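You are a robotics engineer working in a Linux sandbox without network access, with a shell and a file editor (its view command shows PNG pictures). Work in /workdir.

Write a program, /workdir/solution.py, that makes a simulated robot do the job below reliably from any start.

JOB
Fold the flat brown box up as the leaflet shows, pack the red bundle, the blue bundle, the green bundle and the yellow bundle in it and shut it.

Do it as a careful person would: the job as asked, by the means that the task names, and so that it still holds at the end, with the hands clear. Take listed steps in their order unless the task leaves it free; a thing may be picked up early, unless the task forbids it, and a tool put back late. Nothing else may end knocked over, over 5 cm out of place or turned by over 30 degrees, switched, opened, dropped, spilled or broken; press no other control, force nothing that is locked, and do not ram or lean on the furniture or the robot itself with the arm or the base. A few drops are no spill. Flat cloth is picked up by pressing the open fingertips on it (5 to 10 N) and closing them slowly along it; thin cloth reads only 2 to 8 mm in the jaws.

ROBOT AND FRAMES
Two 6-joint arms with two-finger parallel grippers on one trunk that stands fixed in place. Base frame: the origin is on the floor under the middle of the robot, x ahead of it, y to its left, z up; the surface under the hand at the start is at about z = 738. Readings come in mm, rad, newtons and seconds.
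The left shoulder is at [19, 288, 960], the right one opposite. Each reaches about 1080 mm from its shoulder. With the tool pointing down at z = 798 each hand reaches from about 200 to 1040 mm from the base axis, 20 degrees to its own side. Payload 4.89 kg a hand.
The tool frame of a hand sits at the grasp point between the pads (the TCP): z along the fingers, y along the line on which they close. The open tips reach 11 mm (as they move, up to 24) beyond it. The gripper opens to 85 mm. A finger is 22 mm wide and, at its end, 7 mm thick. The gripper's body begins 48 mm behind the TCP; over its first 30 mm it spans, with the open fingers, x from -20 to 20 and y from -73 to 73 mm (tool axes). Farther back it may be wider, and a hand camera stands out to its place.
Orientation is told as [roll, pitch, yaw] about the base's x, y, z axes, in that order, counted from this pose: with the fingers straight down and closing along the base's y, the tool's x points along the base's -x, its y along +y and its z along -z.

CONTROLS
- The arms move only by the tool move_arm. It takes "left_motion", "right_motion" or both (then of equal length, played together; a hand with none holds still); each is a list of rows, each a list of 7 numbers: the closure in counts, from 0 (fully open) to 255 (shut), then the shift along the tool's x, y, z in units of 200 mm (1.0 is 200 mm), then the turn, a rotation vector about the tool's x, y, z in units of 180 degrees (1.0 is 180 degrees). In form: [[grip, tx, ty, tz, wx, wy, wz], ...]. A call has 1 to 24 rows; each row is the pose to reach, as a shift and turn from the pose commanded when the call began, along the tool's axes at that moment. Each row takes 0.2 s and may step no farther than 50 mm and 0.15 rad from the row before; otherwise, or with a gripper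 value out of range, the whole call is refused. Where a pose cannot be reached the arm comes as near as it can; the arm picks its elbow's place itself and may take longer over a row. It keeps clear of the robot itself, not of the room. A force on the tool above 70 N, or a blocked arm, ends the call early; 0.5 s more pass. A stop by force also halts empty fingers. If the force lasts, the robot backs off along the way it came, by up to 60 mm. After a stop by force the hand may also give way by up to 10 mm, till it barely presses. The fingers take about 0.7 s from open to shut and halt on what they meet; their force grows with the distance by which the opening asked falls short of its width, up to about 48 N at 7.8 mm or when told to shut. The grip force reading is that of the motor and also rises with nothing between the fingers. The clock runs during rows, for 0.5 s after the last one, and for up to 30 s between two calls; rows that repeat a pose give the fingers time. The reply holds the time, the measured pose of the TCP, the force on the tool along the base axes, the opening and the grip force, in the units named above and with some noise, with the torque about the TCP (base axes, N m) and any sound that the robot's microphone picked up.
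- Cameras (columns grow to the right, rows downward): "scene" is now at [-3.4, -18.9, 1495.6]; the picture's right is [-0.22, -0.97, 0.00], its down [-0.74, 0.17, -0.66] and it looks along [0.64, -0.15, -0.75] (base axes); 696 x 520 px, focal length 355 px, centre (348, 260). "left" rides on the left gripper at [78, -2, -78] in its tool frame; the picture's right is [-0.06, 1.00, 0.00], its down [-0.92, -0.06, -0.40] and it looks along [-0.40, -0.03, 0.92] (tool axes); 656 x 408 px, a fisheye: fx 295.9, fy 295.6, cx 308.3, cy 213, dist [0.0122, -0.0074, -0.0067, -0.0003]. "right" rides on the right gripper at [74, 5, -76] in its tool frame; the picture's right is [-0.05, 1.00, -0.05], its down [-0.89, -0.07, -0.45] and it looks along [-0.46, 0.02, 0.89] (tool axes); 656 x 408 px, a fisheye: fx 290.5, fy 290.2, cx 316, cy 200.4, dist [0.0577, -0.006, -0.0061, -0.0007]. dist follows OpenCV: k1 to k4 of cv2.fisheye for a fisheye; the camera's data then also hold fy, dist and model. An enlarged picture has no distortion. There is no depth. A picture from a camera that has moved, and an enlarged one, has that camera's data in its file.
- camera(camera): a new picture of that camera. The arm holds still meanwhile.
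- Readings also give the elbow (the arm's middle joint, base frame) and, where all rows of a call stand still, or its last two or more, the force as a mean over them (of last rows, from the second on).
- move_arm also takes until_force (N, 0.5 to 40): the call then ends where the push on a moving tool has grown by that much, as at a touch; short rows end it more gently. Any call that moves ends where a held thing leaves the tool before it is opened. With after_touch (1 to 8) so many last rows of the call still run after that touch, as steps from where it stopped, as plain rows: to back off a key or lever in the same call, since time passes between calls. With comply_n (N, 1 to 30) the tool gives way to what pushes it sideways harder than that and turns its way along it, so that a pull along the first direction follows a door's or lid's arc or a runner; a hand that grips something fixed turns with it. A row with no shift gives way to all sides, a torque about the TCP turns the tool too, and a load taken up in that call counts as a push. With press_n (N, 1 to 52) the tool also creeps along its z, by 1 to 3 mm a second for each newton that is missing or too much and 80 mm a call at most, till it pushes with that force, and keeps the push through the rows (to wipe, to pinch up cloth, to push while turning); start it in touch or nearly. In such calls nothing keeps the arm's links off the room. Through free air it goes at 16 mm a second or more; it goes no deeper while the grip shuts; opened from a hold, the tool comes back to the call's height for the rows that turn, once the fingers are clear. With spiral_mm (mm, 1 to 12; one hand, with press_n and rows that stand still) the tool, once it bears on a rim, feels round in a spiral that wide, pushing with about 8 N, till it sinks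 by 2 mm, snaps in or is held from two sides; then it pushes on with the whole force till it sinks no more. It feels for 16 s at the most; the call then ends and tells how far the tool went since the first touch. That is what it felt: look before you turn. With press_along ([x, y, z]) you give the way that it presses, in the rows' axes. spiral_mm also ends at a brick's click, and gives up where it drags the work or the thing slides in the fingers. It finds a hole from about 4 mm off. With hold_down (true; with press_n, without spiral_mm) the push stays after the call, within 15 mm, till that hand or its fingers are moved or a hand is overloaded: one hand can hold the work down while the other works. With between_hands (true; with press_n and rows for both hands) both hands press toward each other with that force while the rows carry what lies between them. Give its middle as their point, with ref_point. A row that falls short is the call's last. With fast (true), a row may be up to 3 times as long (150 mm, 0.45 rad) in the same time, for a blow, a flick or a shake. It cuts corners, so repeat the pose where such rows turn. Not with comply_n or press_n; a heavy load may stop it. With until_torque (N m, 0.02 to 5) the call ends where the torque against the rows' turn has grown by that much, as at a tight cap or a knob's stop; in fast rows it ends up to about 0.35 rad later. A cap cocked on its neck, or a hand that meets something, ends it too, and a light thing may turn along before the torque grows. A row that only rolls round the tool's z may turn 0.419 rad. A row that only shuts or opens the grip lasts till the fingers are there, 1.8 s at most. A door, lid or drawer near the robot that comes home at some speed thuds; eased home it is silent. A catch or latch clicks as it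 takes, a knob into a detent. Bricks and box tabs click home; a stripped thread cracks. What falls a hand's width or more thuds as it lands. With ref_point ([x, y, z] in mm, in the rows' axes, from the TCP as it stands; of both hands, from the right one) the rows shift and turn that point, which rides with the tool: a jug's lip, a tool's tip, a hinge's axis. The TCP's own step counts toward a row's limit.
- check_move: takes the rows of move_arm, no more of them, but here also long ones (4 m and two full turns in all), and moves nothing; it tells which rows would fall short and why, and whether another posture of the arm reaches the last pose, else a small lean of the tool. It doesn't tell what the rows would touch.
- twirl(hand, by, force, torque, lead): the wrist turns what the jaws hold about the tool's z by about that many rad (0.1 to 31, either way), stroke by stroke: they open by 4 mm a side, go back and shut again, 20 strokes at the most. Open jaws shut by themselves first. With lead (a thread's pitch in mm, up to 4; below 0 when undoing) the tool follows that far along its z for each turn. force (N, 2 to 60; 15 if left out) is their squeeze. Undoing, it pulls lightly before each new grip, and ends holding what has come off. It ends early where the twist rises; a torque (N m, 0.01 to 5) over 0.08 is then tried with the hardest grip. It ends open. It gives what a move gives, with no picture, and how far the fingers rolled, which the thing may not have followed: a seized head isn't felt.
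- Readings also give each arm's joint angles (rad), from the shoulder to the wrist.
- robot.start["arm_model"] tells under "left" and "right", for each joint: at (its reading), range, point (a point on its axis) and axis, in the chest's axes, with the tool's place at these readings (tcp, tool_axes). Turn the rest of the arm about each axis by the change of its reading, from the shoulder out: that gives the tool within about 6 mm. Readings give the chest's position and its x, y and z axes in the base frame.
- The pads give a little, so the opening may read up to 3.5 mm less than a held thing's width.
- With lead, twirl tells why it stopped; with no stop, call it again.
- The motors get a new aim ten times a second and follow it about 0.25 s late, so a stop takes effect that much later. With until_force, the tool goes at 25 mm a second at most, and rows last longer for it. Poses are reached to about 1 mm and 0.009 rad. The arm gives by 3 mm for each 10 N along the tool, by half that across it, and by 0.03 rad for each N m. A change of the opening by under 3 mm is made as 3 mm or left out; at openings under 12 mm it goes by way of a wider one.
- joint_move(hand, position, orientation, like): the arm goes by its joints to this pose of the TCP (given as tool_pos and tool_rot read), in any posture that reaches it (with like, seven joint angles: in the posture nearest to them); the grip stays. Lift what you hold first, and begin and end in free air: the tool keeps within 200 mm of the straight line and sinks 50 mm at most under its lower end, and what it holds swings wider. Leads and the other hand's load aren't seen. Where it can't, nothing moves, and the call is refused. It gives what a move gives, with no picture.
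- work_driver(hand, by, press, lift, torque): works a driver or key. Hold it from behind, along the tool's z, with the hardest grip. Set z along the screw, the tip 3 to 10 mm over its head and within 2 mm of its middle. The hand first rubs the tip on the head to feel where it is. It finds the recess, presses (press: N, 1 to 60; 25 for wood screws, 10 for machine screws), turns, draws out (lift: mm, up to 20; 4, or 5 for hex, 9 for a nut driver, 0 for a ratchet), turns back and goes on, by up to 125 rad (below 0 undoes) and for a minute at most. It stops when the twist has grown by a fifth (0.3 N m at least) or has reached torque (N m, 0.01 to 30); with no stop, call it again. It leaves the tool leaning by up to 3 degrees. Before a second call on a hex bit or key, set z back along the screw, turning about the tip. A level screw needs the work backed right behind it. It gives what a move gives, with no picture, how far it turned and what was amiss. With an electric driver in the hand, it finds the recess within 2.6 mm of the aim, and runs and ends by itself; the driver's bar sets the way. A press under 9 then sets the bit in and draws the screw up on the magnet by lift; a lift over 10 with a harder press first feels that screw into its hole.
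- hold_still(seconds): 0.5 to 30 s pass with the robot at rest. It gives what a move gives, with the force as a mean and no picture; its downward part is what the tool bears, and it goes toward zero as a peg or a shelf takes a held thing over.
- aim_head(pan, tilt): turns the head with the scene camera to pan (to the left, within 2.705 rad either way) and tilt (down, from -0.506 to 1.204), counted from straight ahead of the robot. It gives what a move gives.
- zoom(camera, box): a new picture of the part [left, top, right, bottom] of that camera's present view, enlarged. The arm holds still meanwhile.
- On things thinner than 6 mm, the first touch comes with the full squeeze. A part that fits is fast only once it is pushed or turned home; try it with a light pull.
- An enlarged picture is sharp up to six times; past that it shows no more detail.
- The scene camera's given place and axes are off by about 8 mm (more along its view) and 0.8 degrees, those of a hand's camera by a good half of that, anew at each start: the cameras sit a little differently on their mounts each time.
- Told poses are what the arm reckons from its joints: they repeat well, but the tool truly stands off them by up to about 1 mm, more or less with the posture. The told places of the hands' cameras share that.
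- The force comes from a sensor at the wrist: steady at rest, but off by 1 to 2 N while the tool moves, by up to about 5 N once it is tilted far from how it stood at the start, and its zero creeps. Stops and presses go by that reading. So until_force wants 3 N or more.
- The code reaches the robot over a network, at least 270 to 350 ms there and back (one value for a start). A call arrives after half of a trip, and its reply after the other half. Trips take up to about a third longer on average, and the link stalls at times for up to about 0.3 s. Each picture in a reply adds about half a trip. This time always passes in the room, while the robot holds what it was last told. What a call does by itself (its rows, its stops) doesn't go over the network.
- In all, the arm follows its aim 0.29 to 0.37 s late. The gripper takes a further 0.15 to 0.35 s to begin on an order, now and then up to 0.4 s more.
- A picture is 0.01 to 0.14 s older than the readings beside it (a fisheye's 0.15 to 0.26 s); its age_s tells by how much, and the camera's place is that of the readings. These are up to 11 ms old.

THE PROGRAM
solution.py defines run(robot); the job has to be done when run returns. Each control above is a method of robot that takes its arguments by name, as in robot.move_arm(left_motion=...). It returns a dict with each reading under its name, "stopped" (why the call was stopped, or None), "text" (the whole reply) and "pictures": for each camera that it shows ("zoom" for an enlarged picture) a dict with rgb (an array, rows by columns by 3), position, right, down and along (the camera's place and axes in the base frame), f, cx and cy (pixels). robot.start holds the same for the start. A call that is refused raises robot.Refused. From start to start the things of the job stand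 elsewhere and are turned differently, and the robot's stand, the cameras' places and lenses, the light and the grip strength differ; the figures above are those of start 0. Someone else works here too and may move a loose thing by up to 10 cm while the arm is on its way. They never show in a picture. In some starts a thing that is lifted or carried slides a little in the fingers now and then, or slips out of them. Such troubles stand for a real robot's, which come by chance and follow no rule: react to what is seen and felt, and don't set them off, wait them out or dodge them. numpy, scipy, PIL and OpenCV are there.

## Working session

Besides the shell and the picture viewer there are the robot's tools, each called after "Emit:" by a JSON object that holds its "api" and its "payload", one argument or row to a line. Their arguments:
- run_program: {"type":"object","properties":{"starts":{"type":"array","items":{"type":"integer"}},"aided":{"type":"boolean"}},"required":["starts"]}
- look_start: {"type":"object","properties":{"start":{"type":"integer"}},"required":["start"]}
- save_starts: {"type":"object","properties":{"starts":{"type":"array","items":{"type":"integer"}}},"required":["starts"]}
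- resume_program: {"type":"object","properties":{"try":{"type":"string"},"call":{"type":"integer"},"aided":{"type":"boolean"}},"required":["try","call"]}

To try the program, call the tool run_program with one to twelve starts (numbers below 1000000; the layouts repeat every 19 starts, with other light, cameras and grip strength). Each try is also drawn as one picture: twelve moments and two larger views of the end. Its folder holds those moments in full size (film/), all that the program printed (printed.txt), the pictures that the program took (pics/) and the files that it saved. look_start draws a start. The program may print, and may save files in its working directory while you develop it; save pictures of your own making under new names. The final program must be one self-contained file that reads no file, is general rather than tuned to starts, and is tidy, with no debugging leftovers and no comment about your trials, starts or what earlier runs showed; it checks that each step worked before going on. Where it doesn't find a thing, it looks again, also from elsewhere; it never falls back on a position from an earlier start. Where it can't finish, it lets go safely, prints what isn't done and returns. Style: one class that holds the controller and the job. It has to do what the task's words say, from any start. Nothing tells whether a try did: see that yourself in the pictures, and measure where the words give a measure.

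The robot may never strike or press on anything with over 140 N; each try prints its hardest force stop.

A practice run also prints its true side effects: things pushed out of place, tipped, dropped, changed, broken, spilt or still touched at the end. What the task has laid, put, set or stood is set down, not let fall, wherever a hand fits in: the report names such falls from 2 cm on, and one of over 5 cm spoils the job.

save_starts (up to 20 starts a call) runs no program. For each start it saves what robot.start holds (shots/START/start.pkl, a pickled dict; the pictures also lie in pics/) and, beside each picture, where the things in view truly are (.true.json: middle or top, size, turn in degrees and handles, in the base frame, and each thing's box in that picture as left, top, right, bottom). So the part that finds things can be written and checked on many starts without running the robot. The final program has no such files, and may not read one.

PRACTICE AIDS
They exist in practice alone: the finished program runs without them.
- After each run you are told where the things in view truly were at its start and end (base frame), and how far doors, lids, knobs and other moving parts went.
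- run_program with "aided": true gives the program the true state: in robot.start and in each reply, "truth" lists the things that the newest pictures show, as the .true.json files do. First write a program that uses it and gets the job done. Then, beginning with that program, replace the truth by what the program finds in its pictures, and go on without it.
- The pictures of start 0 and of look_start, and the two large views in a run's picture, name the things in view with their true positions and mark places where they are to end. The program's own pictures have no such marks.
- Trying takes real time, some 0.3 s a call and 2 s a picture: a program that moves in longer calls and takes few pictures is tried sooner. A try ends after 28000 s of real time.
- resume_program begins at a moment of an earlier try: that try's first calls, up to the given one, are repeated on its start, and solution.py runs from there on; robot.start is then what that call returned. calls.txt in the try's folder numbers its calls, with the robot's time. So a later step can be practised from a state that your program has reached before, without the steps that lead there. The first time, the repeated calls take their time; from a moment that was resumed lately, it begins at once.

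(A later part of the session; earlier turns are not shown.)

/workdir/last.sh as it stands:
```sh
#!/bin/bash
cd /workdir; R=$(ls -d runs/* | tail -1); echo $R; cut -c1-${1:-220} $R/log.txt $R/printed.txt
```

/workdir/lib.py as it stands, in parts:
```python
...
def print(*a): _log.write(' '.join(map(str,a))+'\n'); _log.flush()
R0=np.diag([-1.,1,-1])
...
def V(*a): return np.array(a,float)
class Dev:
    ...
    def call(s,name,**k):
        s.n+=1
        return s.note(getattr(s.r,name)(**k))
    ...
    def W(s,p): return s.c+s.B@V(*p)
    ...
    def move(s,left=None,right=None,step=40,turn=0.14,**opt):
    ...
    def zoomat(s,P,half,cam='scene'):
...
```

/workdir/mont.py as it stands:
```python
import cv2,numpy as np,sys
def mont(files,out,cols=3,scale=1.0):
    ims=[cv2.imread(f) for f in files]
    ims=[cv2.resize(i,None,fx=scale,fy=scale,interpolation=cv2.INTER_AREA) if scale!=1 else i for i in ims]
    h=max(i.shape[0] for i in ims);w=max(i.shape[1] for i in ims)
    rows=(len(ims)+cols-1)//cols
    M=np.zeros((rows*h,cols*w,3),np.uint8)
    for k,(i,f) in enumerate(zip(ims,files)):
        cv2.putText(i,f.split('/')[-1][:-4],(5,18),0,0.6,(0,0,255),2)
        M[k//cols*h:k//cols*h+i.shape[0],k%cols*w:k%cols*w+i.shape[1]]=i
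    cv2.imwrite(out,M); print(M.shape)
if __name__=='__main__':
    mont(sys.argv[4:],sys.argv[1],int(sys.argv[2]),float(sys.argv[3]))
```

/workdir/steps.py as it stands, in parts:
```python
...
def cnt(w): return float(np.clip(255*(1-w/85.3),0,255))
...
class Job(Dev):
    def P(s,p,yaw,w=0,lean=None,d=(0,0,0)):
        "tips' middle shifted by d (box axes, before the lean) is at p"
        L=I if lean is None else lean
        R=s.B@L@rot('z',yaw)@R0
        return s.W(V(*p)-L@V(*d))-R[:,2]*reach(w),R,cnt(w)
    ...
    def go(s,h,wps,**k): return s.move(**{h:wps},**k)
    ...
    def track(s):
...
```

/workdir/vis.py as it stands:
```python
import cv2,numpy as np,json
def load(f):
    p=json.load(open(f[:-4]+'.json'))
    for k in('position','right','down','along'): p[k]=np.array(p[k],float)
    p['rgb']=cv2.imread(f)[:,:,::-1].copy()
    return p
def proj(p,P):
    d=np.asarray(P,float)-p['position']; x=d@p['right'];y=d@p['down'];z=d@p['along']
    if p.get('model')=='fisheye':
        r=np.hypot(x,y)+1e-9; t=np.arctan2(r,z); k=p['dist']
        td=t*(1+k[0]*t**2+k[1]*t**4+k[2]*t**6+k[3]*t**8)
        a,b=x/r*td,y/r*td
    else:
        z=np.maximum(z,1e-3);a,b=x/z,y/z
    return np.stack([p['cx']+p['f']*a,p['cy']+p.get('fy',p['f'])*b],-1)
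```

```bash
cd /workdir && ./last.sh 200 | grep -v 'ear90'; R=$(ls -d runs/* | tail -1); python3 mont.py tmp/m.png 2 0.8 $R/s_*.png
```

```text
runs/030_start0
   !! short right [ -2.5   3.3 -24.8]
[4] touch t=314.7 r [-0.  14.6 10.2] F[-0.1 -0.6  0.2] w40.0 box[ 0.  -0.6  2. ] 8.0 t0
[5] hold t=316.2 r [ 0.6 14.5  9.6] F[-6.7 -2.1 38.5] w41.8 box[ 0.  -0.6  2. ] 8.0 t0
   track [484.5 111.3 738. ] 7.52 7
[7] edge t=320.3 l [  0.9 283.7   0.7] F[-0.8  9.2  3.1] w0.0 bw=0.1 l=-0.1 lf=143.9 rlw=101.6? rbe=81.6 box[ 0.4 -0.4  2. ] 8.0 t0
[8] pried t=323.7 l [  0.2 255.8  96.9] F[1.6 4.1 0.1] w0.0 bw=14.4 l=19.7 lf=112.8 rlw=101.6? rbe=81.6 box[ 0.4 -0.4  2. ] 8.0 t0
[10] rel t=328.3 l [ -0.1 304.2  98.6] F[ 0.5 -0.3  0.8] w0.0 bw=0.1 l=4.4 lf=102.5 rlw=101.6? rbe=81.6 box[ 0.4 -0.4  2. ] 8.0 t0
[12] 47 t=337.0 l [ -0.2 210.  123.4] F[-0.4 -0.9  0.3] w40.0 bw=0.1 l=5.5 lf=102.5 rlw=101.6? rbe=81.6 box[ 0.4 -0.4  2. ] 8.0 t0
[13] 95 t=340.4 l [ -0.   74.  168.9] F[-0.4 -0.3  1.8] w40.0 bw=0.1 l=5.5 lf=102.5? rlw=101.6? rbe=81.6 box[ 0.4 -0.4  2. ] 8.0 t0
[17] rel t=350.5 l [ -0.5 305.7 253.3] F[-0.9 -0.9  1.1] w40.0 bw=0.1 l=5.5 lf=102.5? rlw=101.5 rbe=81.5 box[ 0.4 -0.4  2. ] 8.0 t0
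   >> 18 stopped in row 3 (right hand): the held thing left the tool; the commanded pose is now the | 
   track [485. 111. 738.] 7.72 5
[22] grip t=361.6 r [ 114.6 -296.8    4.6] F[ 0.6 -0.3  0. ] w26.6 box[0. 0. 2.] 7.0 t0
32.8
[24] set t=367.4 r [63.4  0.7  7.7] F[ 0.6 -0.2  0.5] w26.6 box[0. 0. 2.] 7.0 t0
red [63.6  0.5 16. ] 8.0
   >> 26 stopped in row 19 (right hand): the arm was blocked (forearm on something outside); the co | the right forearm leant on something, up to 54 N
Traceback (most recent call last):
  File "solution.py", line 211, in run
    s.air(h,[s.P((0,-60,130),-90,60),s.P((*c[:2],130),yaw,60),s.P((*c[:2],6),yaw,60)])
    ~~~~~^^^^^^^^^^^^^^^^^^^^^^^^^^^^^^^^^^^^^^^^^^^^^^^^^^^^^^^^^^^^^^^^^^^^^^^^^^^^^
  File "solution.py", line 130, in air
    r=s.go(h,wps+wps[-1:],**k); p,R=s.cmd[h]; q,Q=s.pose(h)
  File "solution.py", line 119, in go
    def go(s,h,wps,**k): return s.move(**{h:wps},**k)
                                ~~~~~~^^^^^^^^^^^^^^^
  File "solution.py", line 66, in move
    assert 'until_force' in opt or 'until_torque' in opt, r['stopped']
           ^^^^^^^^^^^^^^^^^^^^^^^^^^^^^^^^^^^^^^^^^^^^^
AssertionError: stopped in row 19 (right hand): the arm was blocked (forearm on something outside); the commanded pose is now the measured one
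(416, 1114, 3)
```

View /workdir/tmp/m.png

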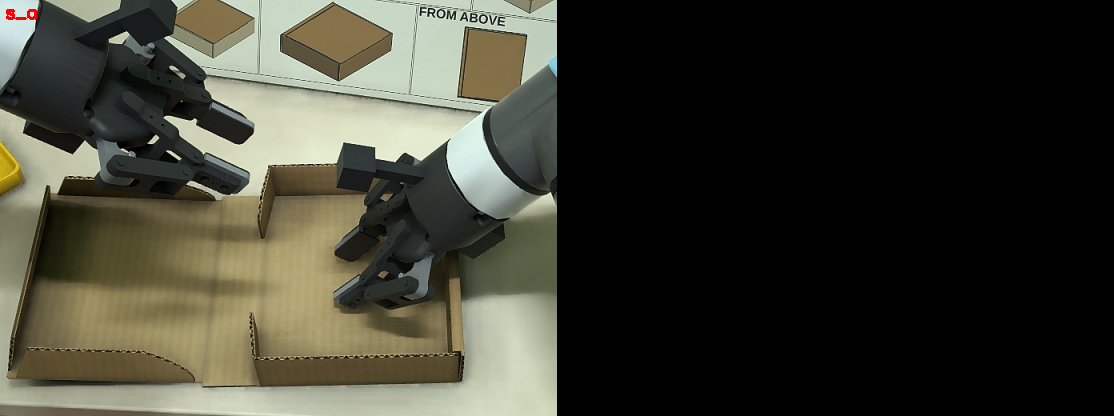

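View /workdir/runs/030_start0/film.png

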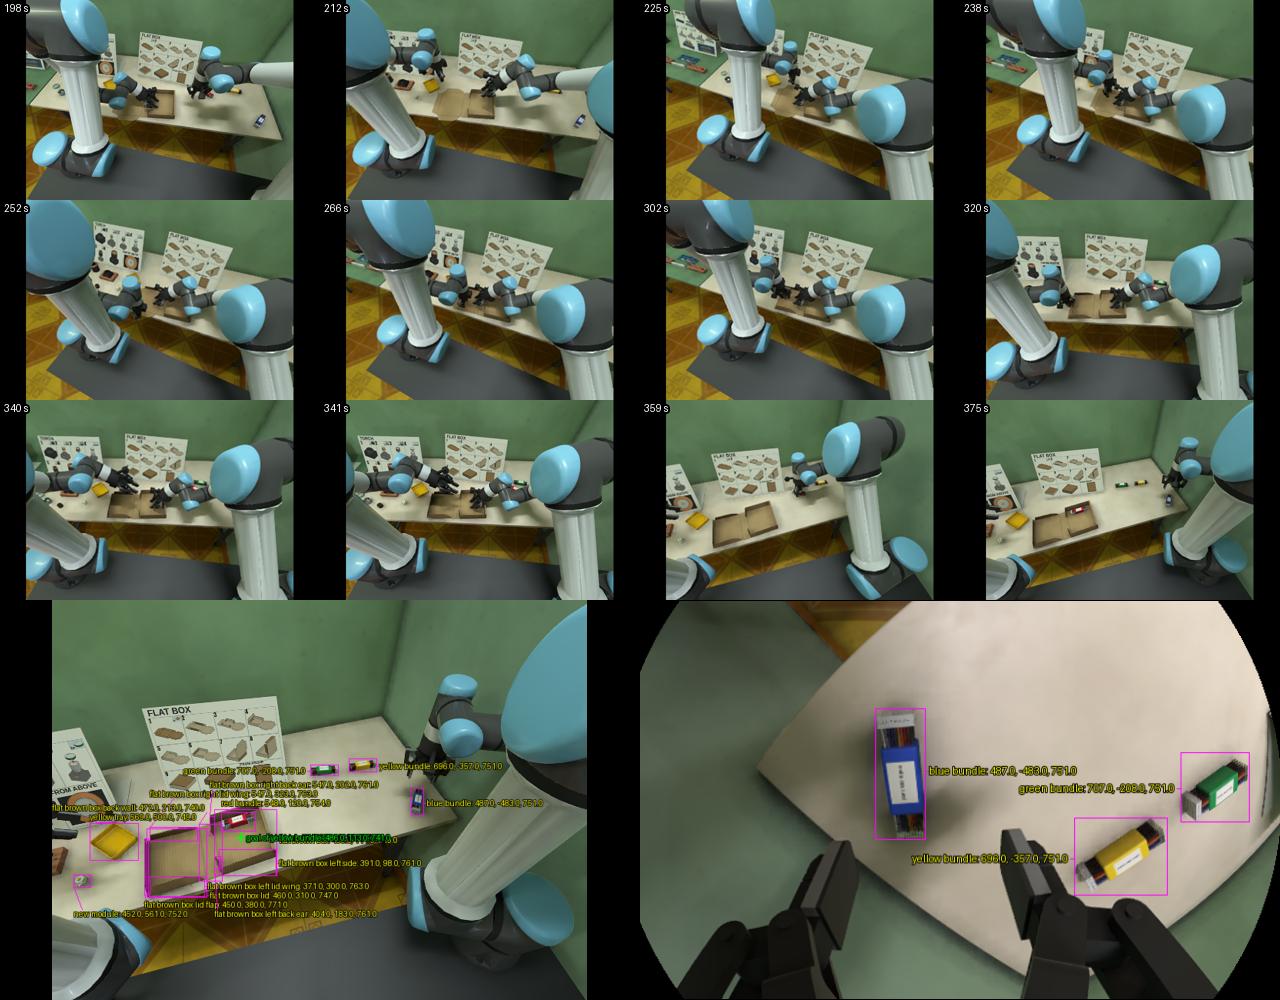

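```bash
cd /workdir && python3 - <<'E'
import pickle,json,numpy as np
np.set_printoptions(precision=2,suppress=True,linewidth=200)
d=pickle.load(open('shots/0/start.pkl','rb'))
print(d.keys())
m=d['arm_model']['right']
print(m if not isinstance(m,dict) else {k:v for k,v in m.items()})
for i in range(19):
    T={}
    for c in('scene','left','right'):
        t=json.load(open(f'shots/{i}/pics/000_{c}.true.json'))
        for x in (t if isinstance(t,list) else t['things']): T[x['name']]=x
    b=T['flat brown box'];l=T.get('leaflet',{})
    print(i,'box',[int(v) for v in b['centre'][:2]],int(b['yaw']),'leaf',[int(v) for v in l.get('centre',[0,0])[:2]],l.get('yaw',0)+90,[(int(T[c+' bundle']['centre'][0]),int(T[c+' bundle']['centre'][1])) if c+' bundle' in T else None for c in('red','blue','green','yellow')])
E
```

```text
dict_keys(['stopped', 'text', 'time_s', 'left_tool_pos', 'left_tool_rot', 'left_force', 'left_ft_torque', 'left_gripper_width', 'left_grasp_force', 'left_joint angles', 'left_elbow', 'right_tool_pos', 'right_tool_rot', 'right_force', 'right_ft_torque', 'right_gripper_width', 'right_grasp_force', 'right_joint angles', 'right_elbow', 'chest position', 'chest axes', 'head pan, tilt', 'pictures', 'arm_model'])
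{'at': [-0.15219, -0.15097, 0.0, 1.90346, 1.75231, 1.5708, -0.15202], 'range': [[-2.96706, 2.96706], [-1.65806, 1.95477], [0.0, 0.0], [0.03491, 2.86234], [-1.15192, 4.76475], [-2.96706, 2.96706], [-3.05433, 3.05433]], 'point': [[60.0, -420.0, 0.0], [80.9, -283.6, 0.0], [80.9, -283.6, 0.0], [-2.1, -403.4, 420.2], [378.9, -461.8, 349.3], [398.2, -336.3, 349.3], [497.0, -351.4, 249.3]], 'axis': [[0.0, 0.0, 1.0], [0.1515, 0.9885, 0.0], [0.0, 0.0, 0.0], [0.1515, 0.9885, 0.0], [-0.1515, -0.9885, 0.0], [-0.9885, 0.1515, 0.0002], [-0.0002, 0.0, -1.0]], 'slides': [False, False, False, False, False, False, False], 'tcp': [497.0, -351.4, 107.3], 'tool_axes': [[-1.0, 0.0001, 0.0002], [0.0001, 1.0, 0.0], [-0.0002, 0.0, -1.0]]}
0 box [481, 111] 9 leaf [783, 136] -7.0 [(639, -168), (487, -483), (707, -208), (696, -357)]
1 box [622, 84] 1 leaf [0, 0] 90 [(831, -104), (681, -154), (676, -286), (621, -234)]
2 box [549, -45] -7 leaf [0, 0] 90 [(520, -274), (361, -310), (495, -478), (461, -381)]
3 box [614, -146] -26 leaf [0, 0] 90 [(651, -430), (597, -596), (459, -579), (514, -368)]
4 box [671, -118] 18 leaf [0, 0] 90 [(604, -561), (557, -398), (478, -512), (718, -459)]
5 box [625, 21] 8 leaf [0, 0] 90 [(653, -384), (521, -325), (636, -217), (752, -313)]
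6 box [594, -33] -10 leaf [0, 0] 90 [(678, -382), (592, -321), (898, -362), (494, -251)]
7 box [548, 67] -4 leaf [826, -4] 4.0 [(432, -320), (548, -304), (635, -316), (490, -174)]
8 box [517, -53] 4 leaf [819, 10] -5.0 [(446, -266), (514, -322), (445, -416), (601, -334)]
9 box [584, 182] 10 leaf [0, 0] 90 [(619, -87), (808, -213), (677, -206), (587, -245)]
10 box [593, -93] 9 leaf [0, 0] 90 [(713, -368), (419, -400), (430, -269), (514, -344)]
11 box [609, -252] -18 leaf [0, 0] 90 [(701, -728), (574, -540), (522, -603), (495, -679)]
12 box [671, -123] 23 leaf [0, 0] 90 [(799, -511), (654, -370), (678, -549), (556, -487)]
13 box [611, 20] -13 leaf [0, 0] 90 [(754, -375), (598, -324), (722, -270), (532, -413)]
14 box [554, 92] 18 leaf [0, 0] 90 [(566, -379), (508, -165), (696, -401), (473, -354)]
15 box [629, -35] 43 leaf [0, 0] 90 [(545, -290), (693, -315), (771, -444), (614, -430)]
16 box [581, 7] 11 leaf [0, 0] 90 [(664, -305), (697, -191), (429, -200), (532, -356)]
17 box [668, 137] 16 leaf [0, 0] 90 [(610, -308), (733, -236), (828, -293), (648, -87)]
18 box [570, 58] -8 leaf [0, 0] 90 [(562, -338), (701, -167), (730, -277), (820, -301)]
```

Emit:
{"api": "save_starts", "payload": {
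  "starts": [19,20,21,22,23,24,25,26,27,28,29,30,31,32,33,34,35,36,37]
}}

```text
shots/19: start.pkl, pics/000_scene.true.json, pics/000_right.true.json, pics/000_left.true.json
shots/20: start.pkl, pics/000_scene.true.json, pics/000_right.true.json, pics/000_left.true.json
shots/21: start.pkl, pics/000_scene.true.json, pics/000_right.true.json, pics/000_left.true.json
shots/22: start.pkl, pics/000_scene.true.json, pics/000_right.true.json, pics/000_left.true.json
shots/23: start.pkl, pics/000_scene.true.json, pics/000_right.true.json, pics/000_left.true.json
shots/24: start.pkl, pics/000_scene.true.json, pics/000_right.true.json, pics/000_left.true.json
shots/25: start.pkl, pics/000_scene.true.json, pics/000_right.true.json, pics/000_left.true.json
shots/26: start.pkl, pics/000_scene.true.json, pics/000_right.true.json, pics/000_left.true.json
shots/27: start.pkl, pics/000_scene.true.json, pics/000_right.true.json, pics/000_left.true.json
shots/28: start.pkl, pics/000_scene.true.json, pics/000_right.true.json, pics/000_left.true.json
shots/29: start.pkl, pics/000_scene.true.json, pics/000_right.true.json, pics/000_left.true.json
shots/30: start.pkl, pics/000_scene.true.json, pics/000_right.true.json, pics/000_left.true.json
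shots/31: start.pkl, pics/000_scene.true.json, pics/000_right.true.json, pics/000_left.true.json
shots/32: start.pkl, pics/000_scene.true.json, pics/000_right.true.json, pics/000_left.true.json
shots/33: start.pkl, pics/000_scene.true.json, pics/000_right.true.json, pics/000_left.true.json
shots/34: start.pkl, pics/000_scene.true.json, pics/000_right.true.json, pics/000_left.true.json
shots/35: start.pkl, pics/000_scene.true.json, pics/000_right.true.json, pics/000_left.true.json
shots/36: start.pkl, pics/000_scene.true.json, pics/000_right.true.json, pics/000_left.true.json
shots/37: start.pkl, pics/000_scene.true.json, pics/000_right.true.json, pics/000_left.true.json
```

```bash
cd /workdir && cat >> vis.py <<'E'
def truth(i):
    T={}
    for c in('scene','left','right'):
        t=json.load(open(f'shots/{i}/pics/000_{c}.true.json'))
        for x in (t if isinstance(t,list) else t['things']): T[x['name']]=x
    return T
E
python3 - <<'E'
from vis import *
for i in (0,19,1,20,11,30,16,35):
    T=truth(i);b=T['flat brown box']
    print(i,'box',[int(v) for v in b['centre']],int(b['yaw']),b['size'],[(int(T[c+' bundle']['centre'][0]),int(T[c+' bundle']['centre'][1]),T[c+' bundle']['size'][1]) if c+' bundle' in T else None for c in('red','blue','green','yellow')])
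print({tuple(truth(i)['flat brown box']['size']) for i in range(38)})
print({n for i in range(38) for n in truth(i) if 'box' not in n})
E
```

```text
0 box [481, 111, 740] 9 [193.0, 163.0, 3.0] [(639, -168, 101.0), (487, -483, 101.0), (707, -208, 101.0), (696, -357, 101.0)]
19 box [481, 111, 740] 9 [193.0, 163.0, 3.0] [(639, -168, 101.0), (487, -483, 101.0), (707, -208, 101.0), (696, -357, 101.0)]
1 box [622, 84, 739] 1 [193.0, 163.0, 3.0] [(831, -104, 96.0), (681, -154, 96.0), (676, -286, 96.0), (621, -234, 96.0)]
20 box [622, 85, 739] 1 [193.0, 163.0, 3.0] [(831, -104, 96.0), (681, -153, 96.0), (676, -286, 96.0), (621, -234, 96.0)]
11 box [609, -252, 748] -18 [193.0, 163.0, 3.0] [(701, -728, 100.0), (574, -540, 100.0), (522, -603, 100.0), (495, -679, 100.0)]
30 box [609, -252, 748] -18 [193.0, 163.0, 3.0] [(701, -728, 100.0), (574, -540, 100.0), (522, -603, 100.0), (495, -679, 100.0)]
16 box [581, 7, 750] 11 [193.0, 163.0, 3.0] [(664, -305, 102.0), (697, -191, 102.0), (429, -200, 102.0), (532, -356, 102.0)]
35 box [581, 6, 750] 11 [193.0, 163.0, 3.0] [(664, -305, 102.0), (697, -191, 102.0), (429, -200, 102.0), (532, -356, 102.0)]
{(193.0, 163.0, 3.0)}
{'leaflet', 'red bundle', 'green bundle', 'blue bundle', 'yellow bundle'}
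```

```bash
cd /workdir
cat > exp/survey.py <<'E'
def run(robot):
    s=Job(robot); D={'start':{k:v for k,v in robot.start.items() if k!='pictures'}}
    def pic(name,cam='scene',box=None):
        r=s.call('zoom',camera=cam,box=box) if box else s.call('camera',camera=cam)
        p=r['pictures']['zoom' if box else cam]; p['read']={k:v for k,v in s.last.items() if k not in('pictures','truth','text','arm_model')}; D[name]=p
    s.move(**{h:[(s.cmd[h][0]*[1,1,0]+Z*1100,R0),(V(480,y,1140),R0)] for h,y in(('left',330),('right',-300))})
    s.call('aim_head',pan=-0.1,tilt=0.9)
    pic('wide'); s.sc=D['wide']
    pic('L',box=[90,110,410,350]); pic('R',box=[330,110,650,350])
    s.track(); D['frame']=(s.c,s.B)
    D['blank']=s.zoomat(s.W((0,70,0)),300)
    for h,views in(('right',[((0,-90,200),-90),((-90,-20,200),-180),((90,-20,200),0),((0,-130,80),-90)]),):
        for i,(p,yaw) in enumerate(views):
            s.go(h,([s.P((0,-90,200),-90,85)] if i==2 else [])+[s.P(p,yaw,85)]*2); pic(h+str(i),h)
    D['T']=s.T
    pickle.dump(D,open('survey.pkl','wb'))
E
cat lib.py steps.py exp/survey.py > solution.py
cat > arm.py <<'E'
import numpy as np,pickle
from scipy.spatial.transform import Rotation as Rot
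M=pickle.load(open('/workdir/shots/0/start.pkl','rb'))['arm_model']
def fk(h,q):
    m=M[h];R=np.eye(3);t=np.array([0,0,960.]);pts=[];ax=[]
    for p,a,q0,qi in zip(m['point'],m['axis'],m['at'],q):
        p=np.array(p);a=np.array(a);pts.append(R@p+t);ax.append(R@a)
        r=Rot.from_rotvec(a*(qi-q0)).as_matrix();t=t+R@(p-r@p);R=R@r
    return R@m['tcp']+t,R@np.array(m['tool_axes']).T,np.array(pts),np.array(ax)
def ik(h,P,R,q):
    q=np.array(q,float)
    for _ in range(60):
        p,r,pts,ax=fk(h,q);e=np.r_[(P-p)/300,Rot.from_matrix(R@r.T).as_rotvec()]
        if np.abs(e).max()<1e-4: return q,True
        J=np.r_[np.cross(ax,p-pts).T/300,ax.T];d=np.linalg.solve(J.T@J+1e-4*np.eye(7),J.T@e);q+=d/max(1,np.abs(d).max()/0.3)
    return q,False
E
python3 - <<'E'
import pickle,numpy as np
for i in range(19):
    d=pickle.load(open(f'/workdir/shots/{i}/start.pkl','rb'));print(i,np.round(d['left_tool_pos']),np.round(d['right_tool_pos']),np.abs(d['left_tool_rot']+d['right_tool_rot']).max(),end=' | ')
E
```

```text
0 [584. 118. 986.] [ 497. -351. 1067.] 0.0 | 1 [ 550.  108. 1064.] [ 485. -280. 1016.] 0.002 | 2 [560. -31. 979.] [ 462. -546. 1034.] 0.002 | 3 [ 591.  -62. 1011.] [ 401. -488.  977.] 0.002 | 4 [468. -76. 995.] [ 398. -454.  996.] 0.002 | 5 [ 552.   96. 1016.] [ 625. -422. 1072.] 0.002 | 6 [ 560.    3. 1089.] [ 528. -502. 1006.] 0.002 | 7 [ 632.   72. 1004.] [ 449. -335. 1038.] 0.0 | 8 [ 616.  -47. 1002.] [ 417. -375. 1062.] 0.002 | 9 [ 530.  184. 1046.] [ 507. -239.  996.] 0.002 | 10 [ 560.   33. 1063.] [ 538. -466. 1041.] 0.002 | 11 [470. -62. 993.] [ 422. -574. 1078.] 0.004 | 12 [ 561.    7. 1065.] [ 459. -459.  980.] 0.003 | 13 [ 557.   66. 1018.] [ 396. -397. 1063.] 0.004 | 14 [ 559.   44. 1021.] [ 433. -356.  988.] 0.002 | 15 [ 559.   40. 1017.] [ 529. -407. 1069.]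 0.002 | 16 [ 547.  122. 1089.] [ 533. -369. 1076.] 0.002 | 17 [ 546.  124. 1057.] [ 542. -324. 1018.] 0.002 | 18 [621.  96. 983.] [ 522. -322.  989.] 0.002 | 
```

```bash
cd /workdir && sed -i "s/(('left',330),('right',-300))/(('left',330),('right',max(-450,s.cmd['right'][0][1])))/" exp/survey.py && python3 - <<'E'
s=open('/workdir/exp/survey.py').read()
s+="    s.go('right',[(V(380,-300,1100),R0)]); s.call('aim_head',pan=0,tilt=-0.4)\n"
open('/workdir/exp/survey.py','w').write(s)
E
cat lib.py steps.py exp/survey.py > solution.py
```

```text
(no output)
```

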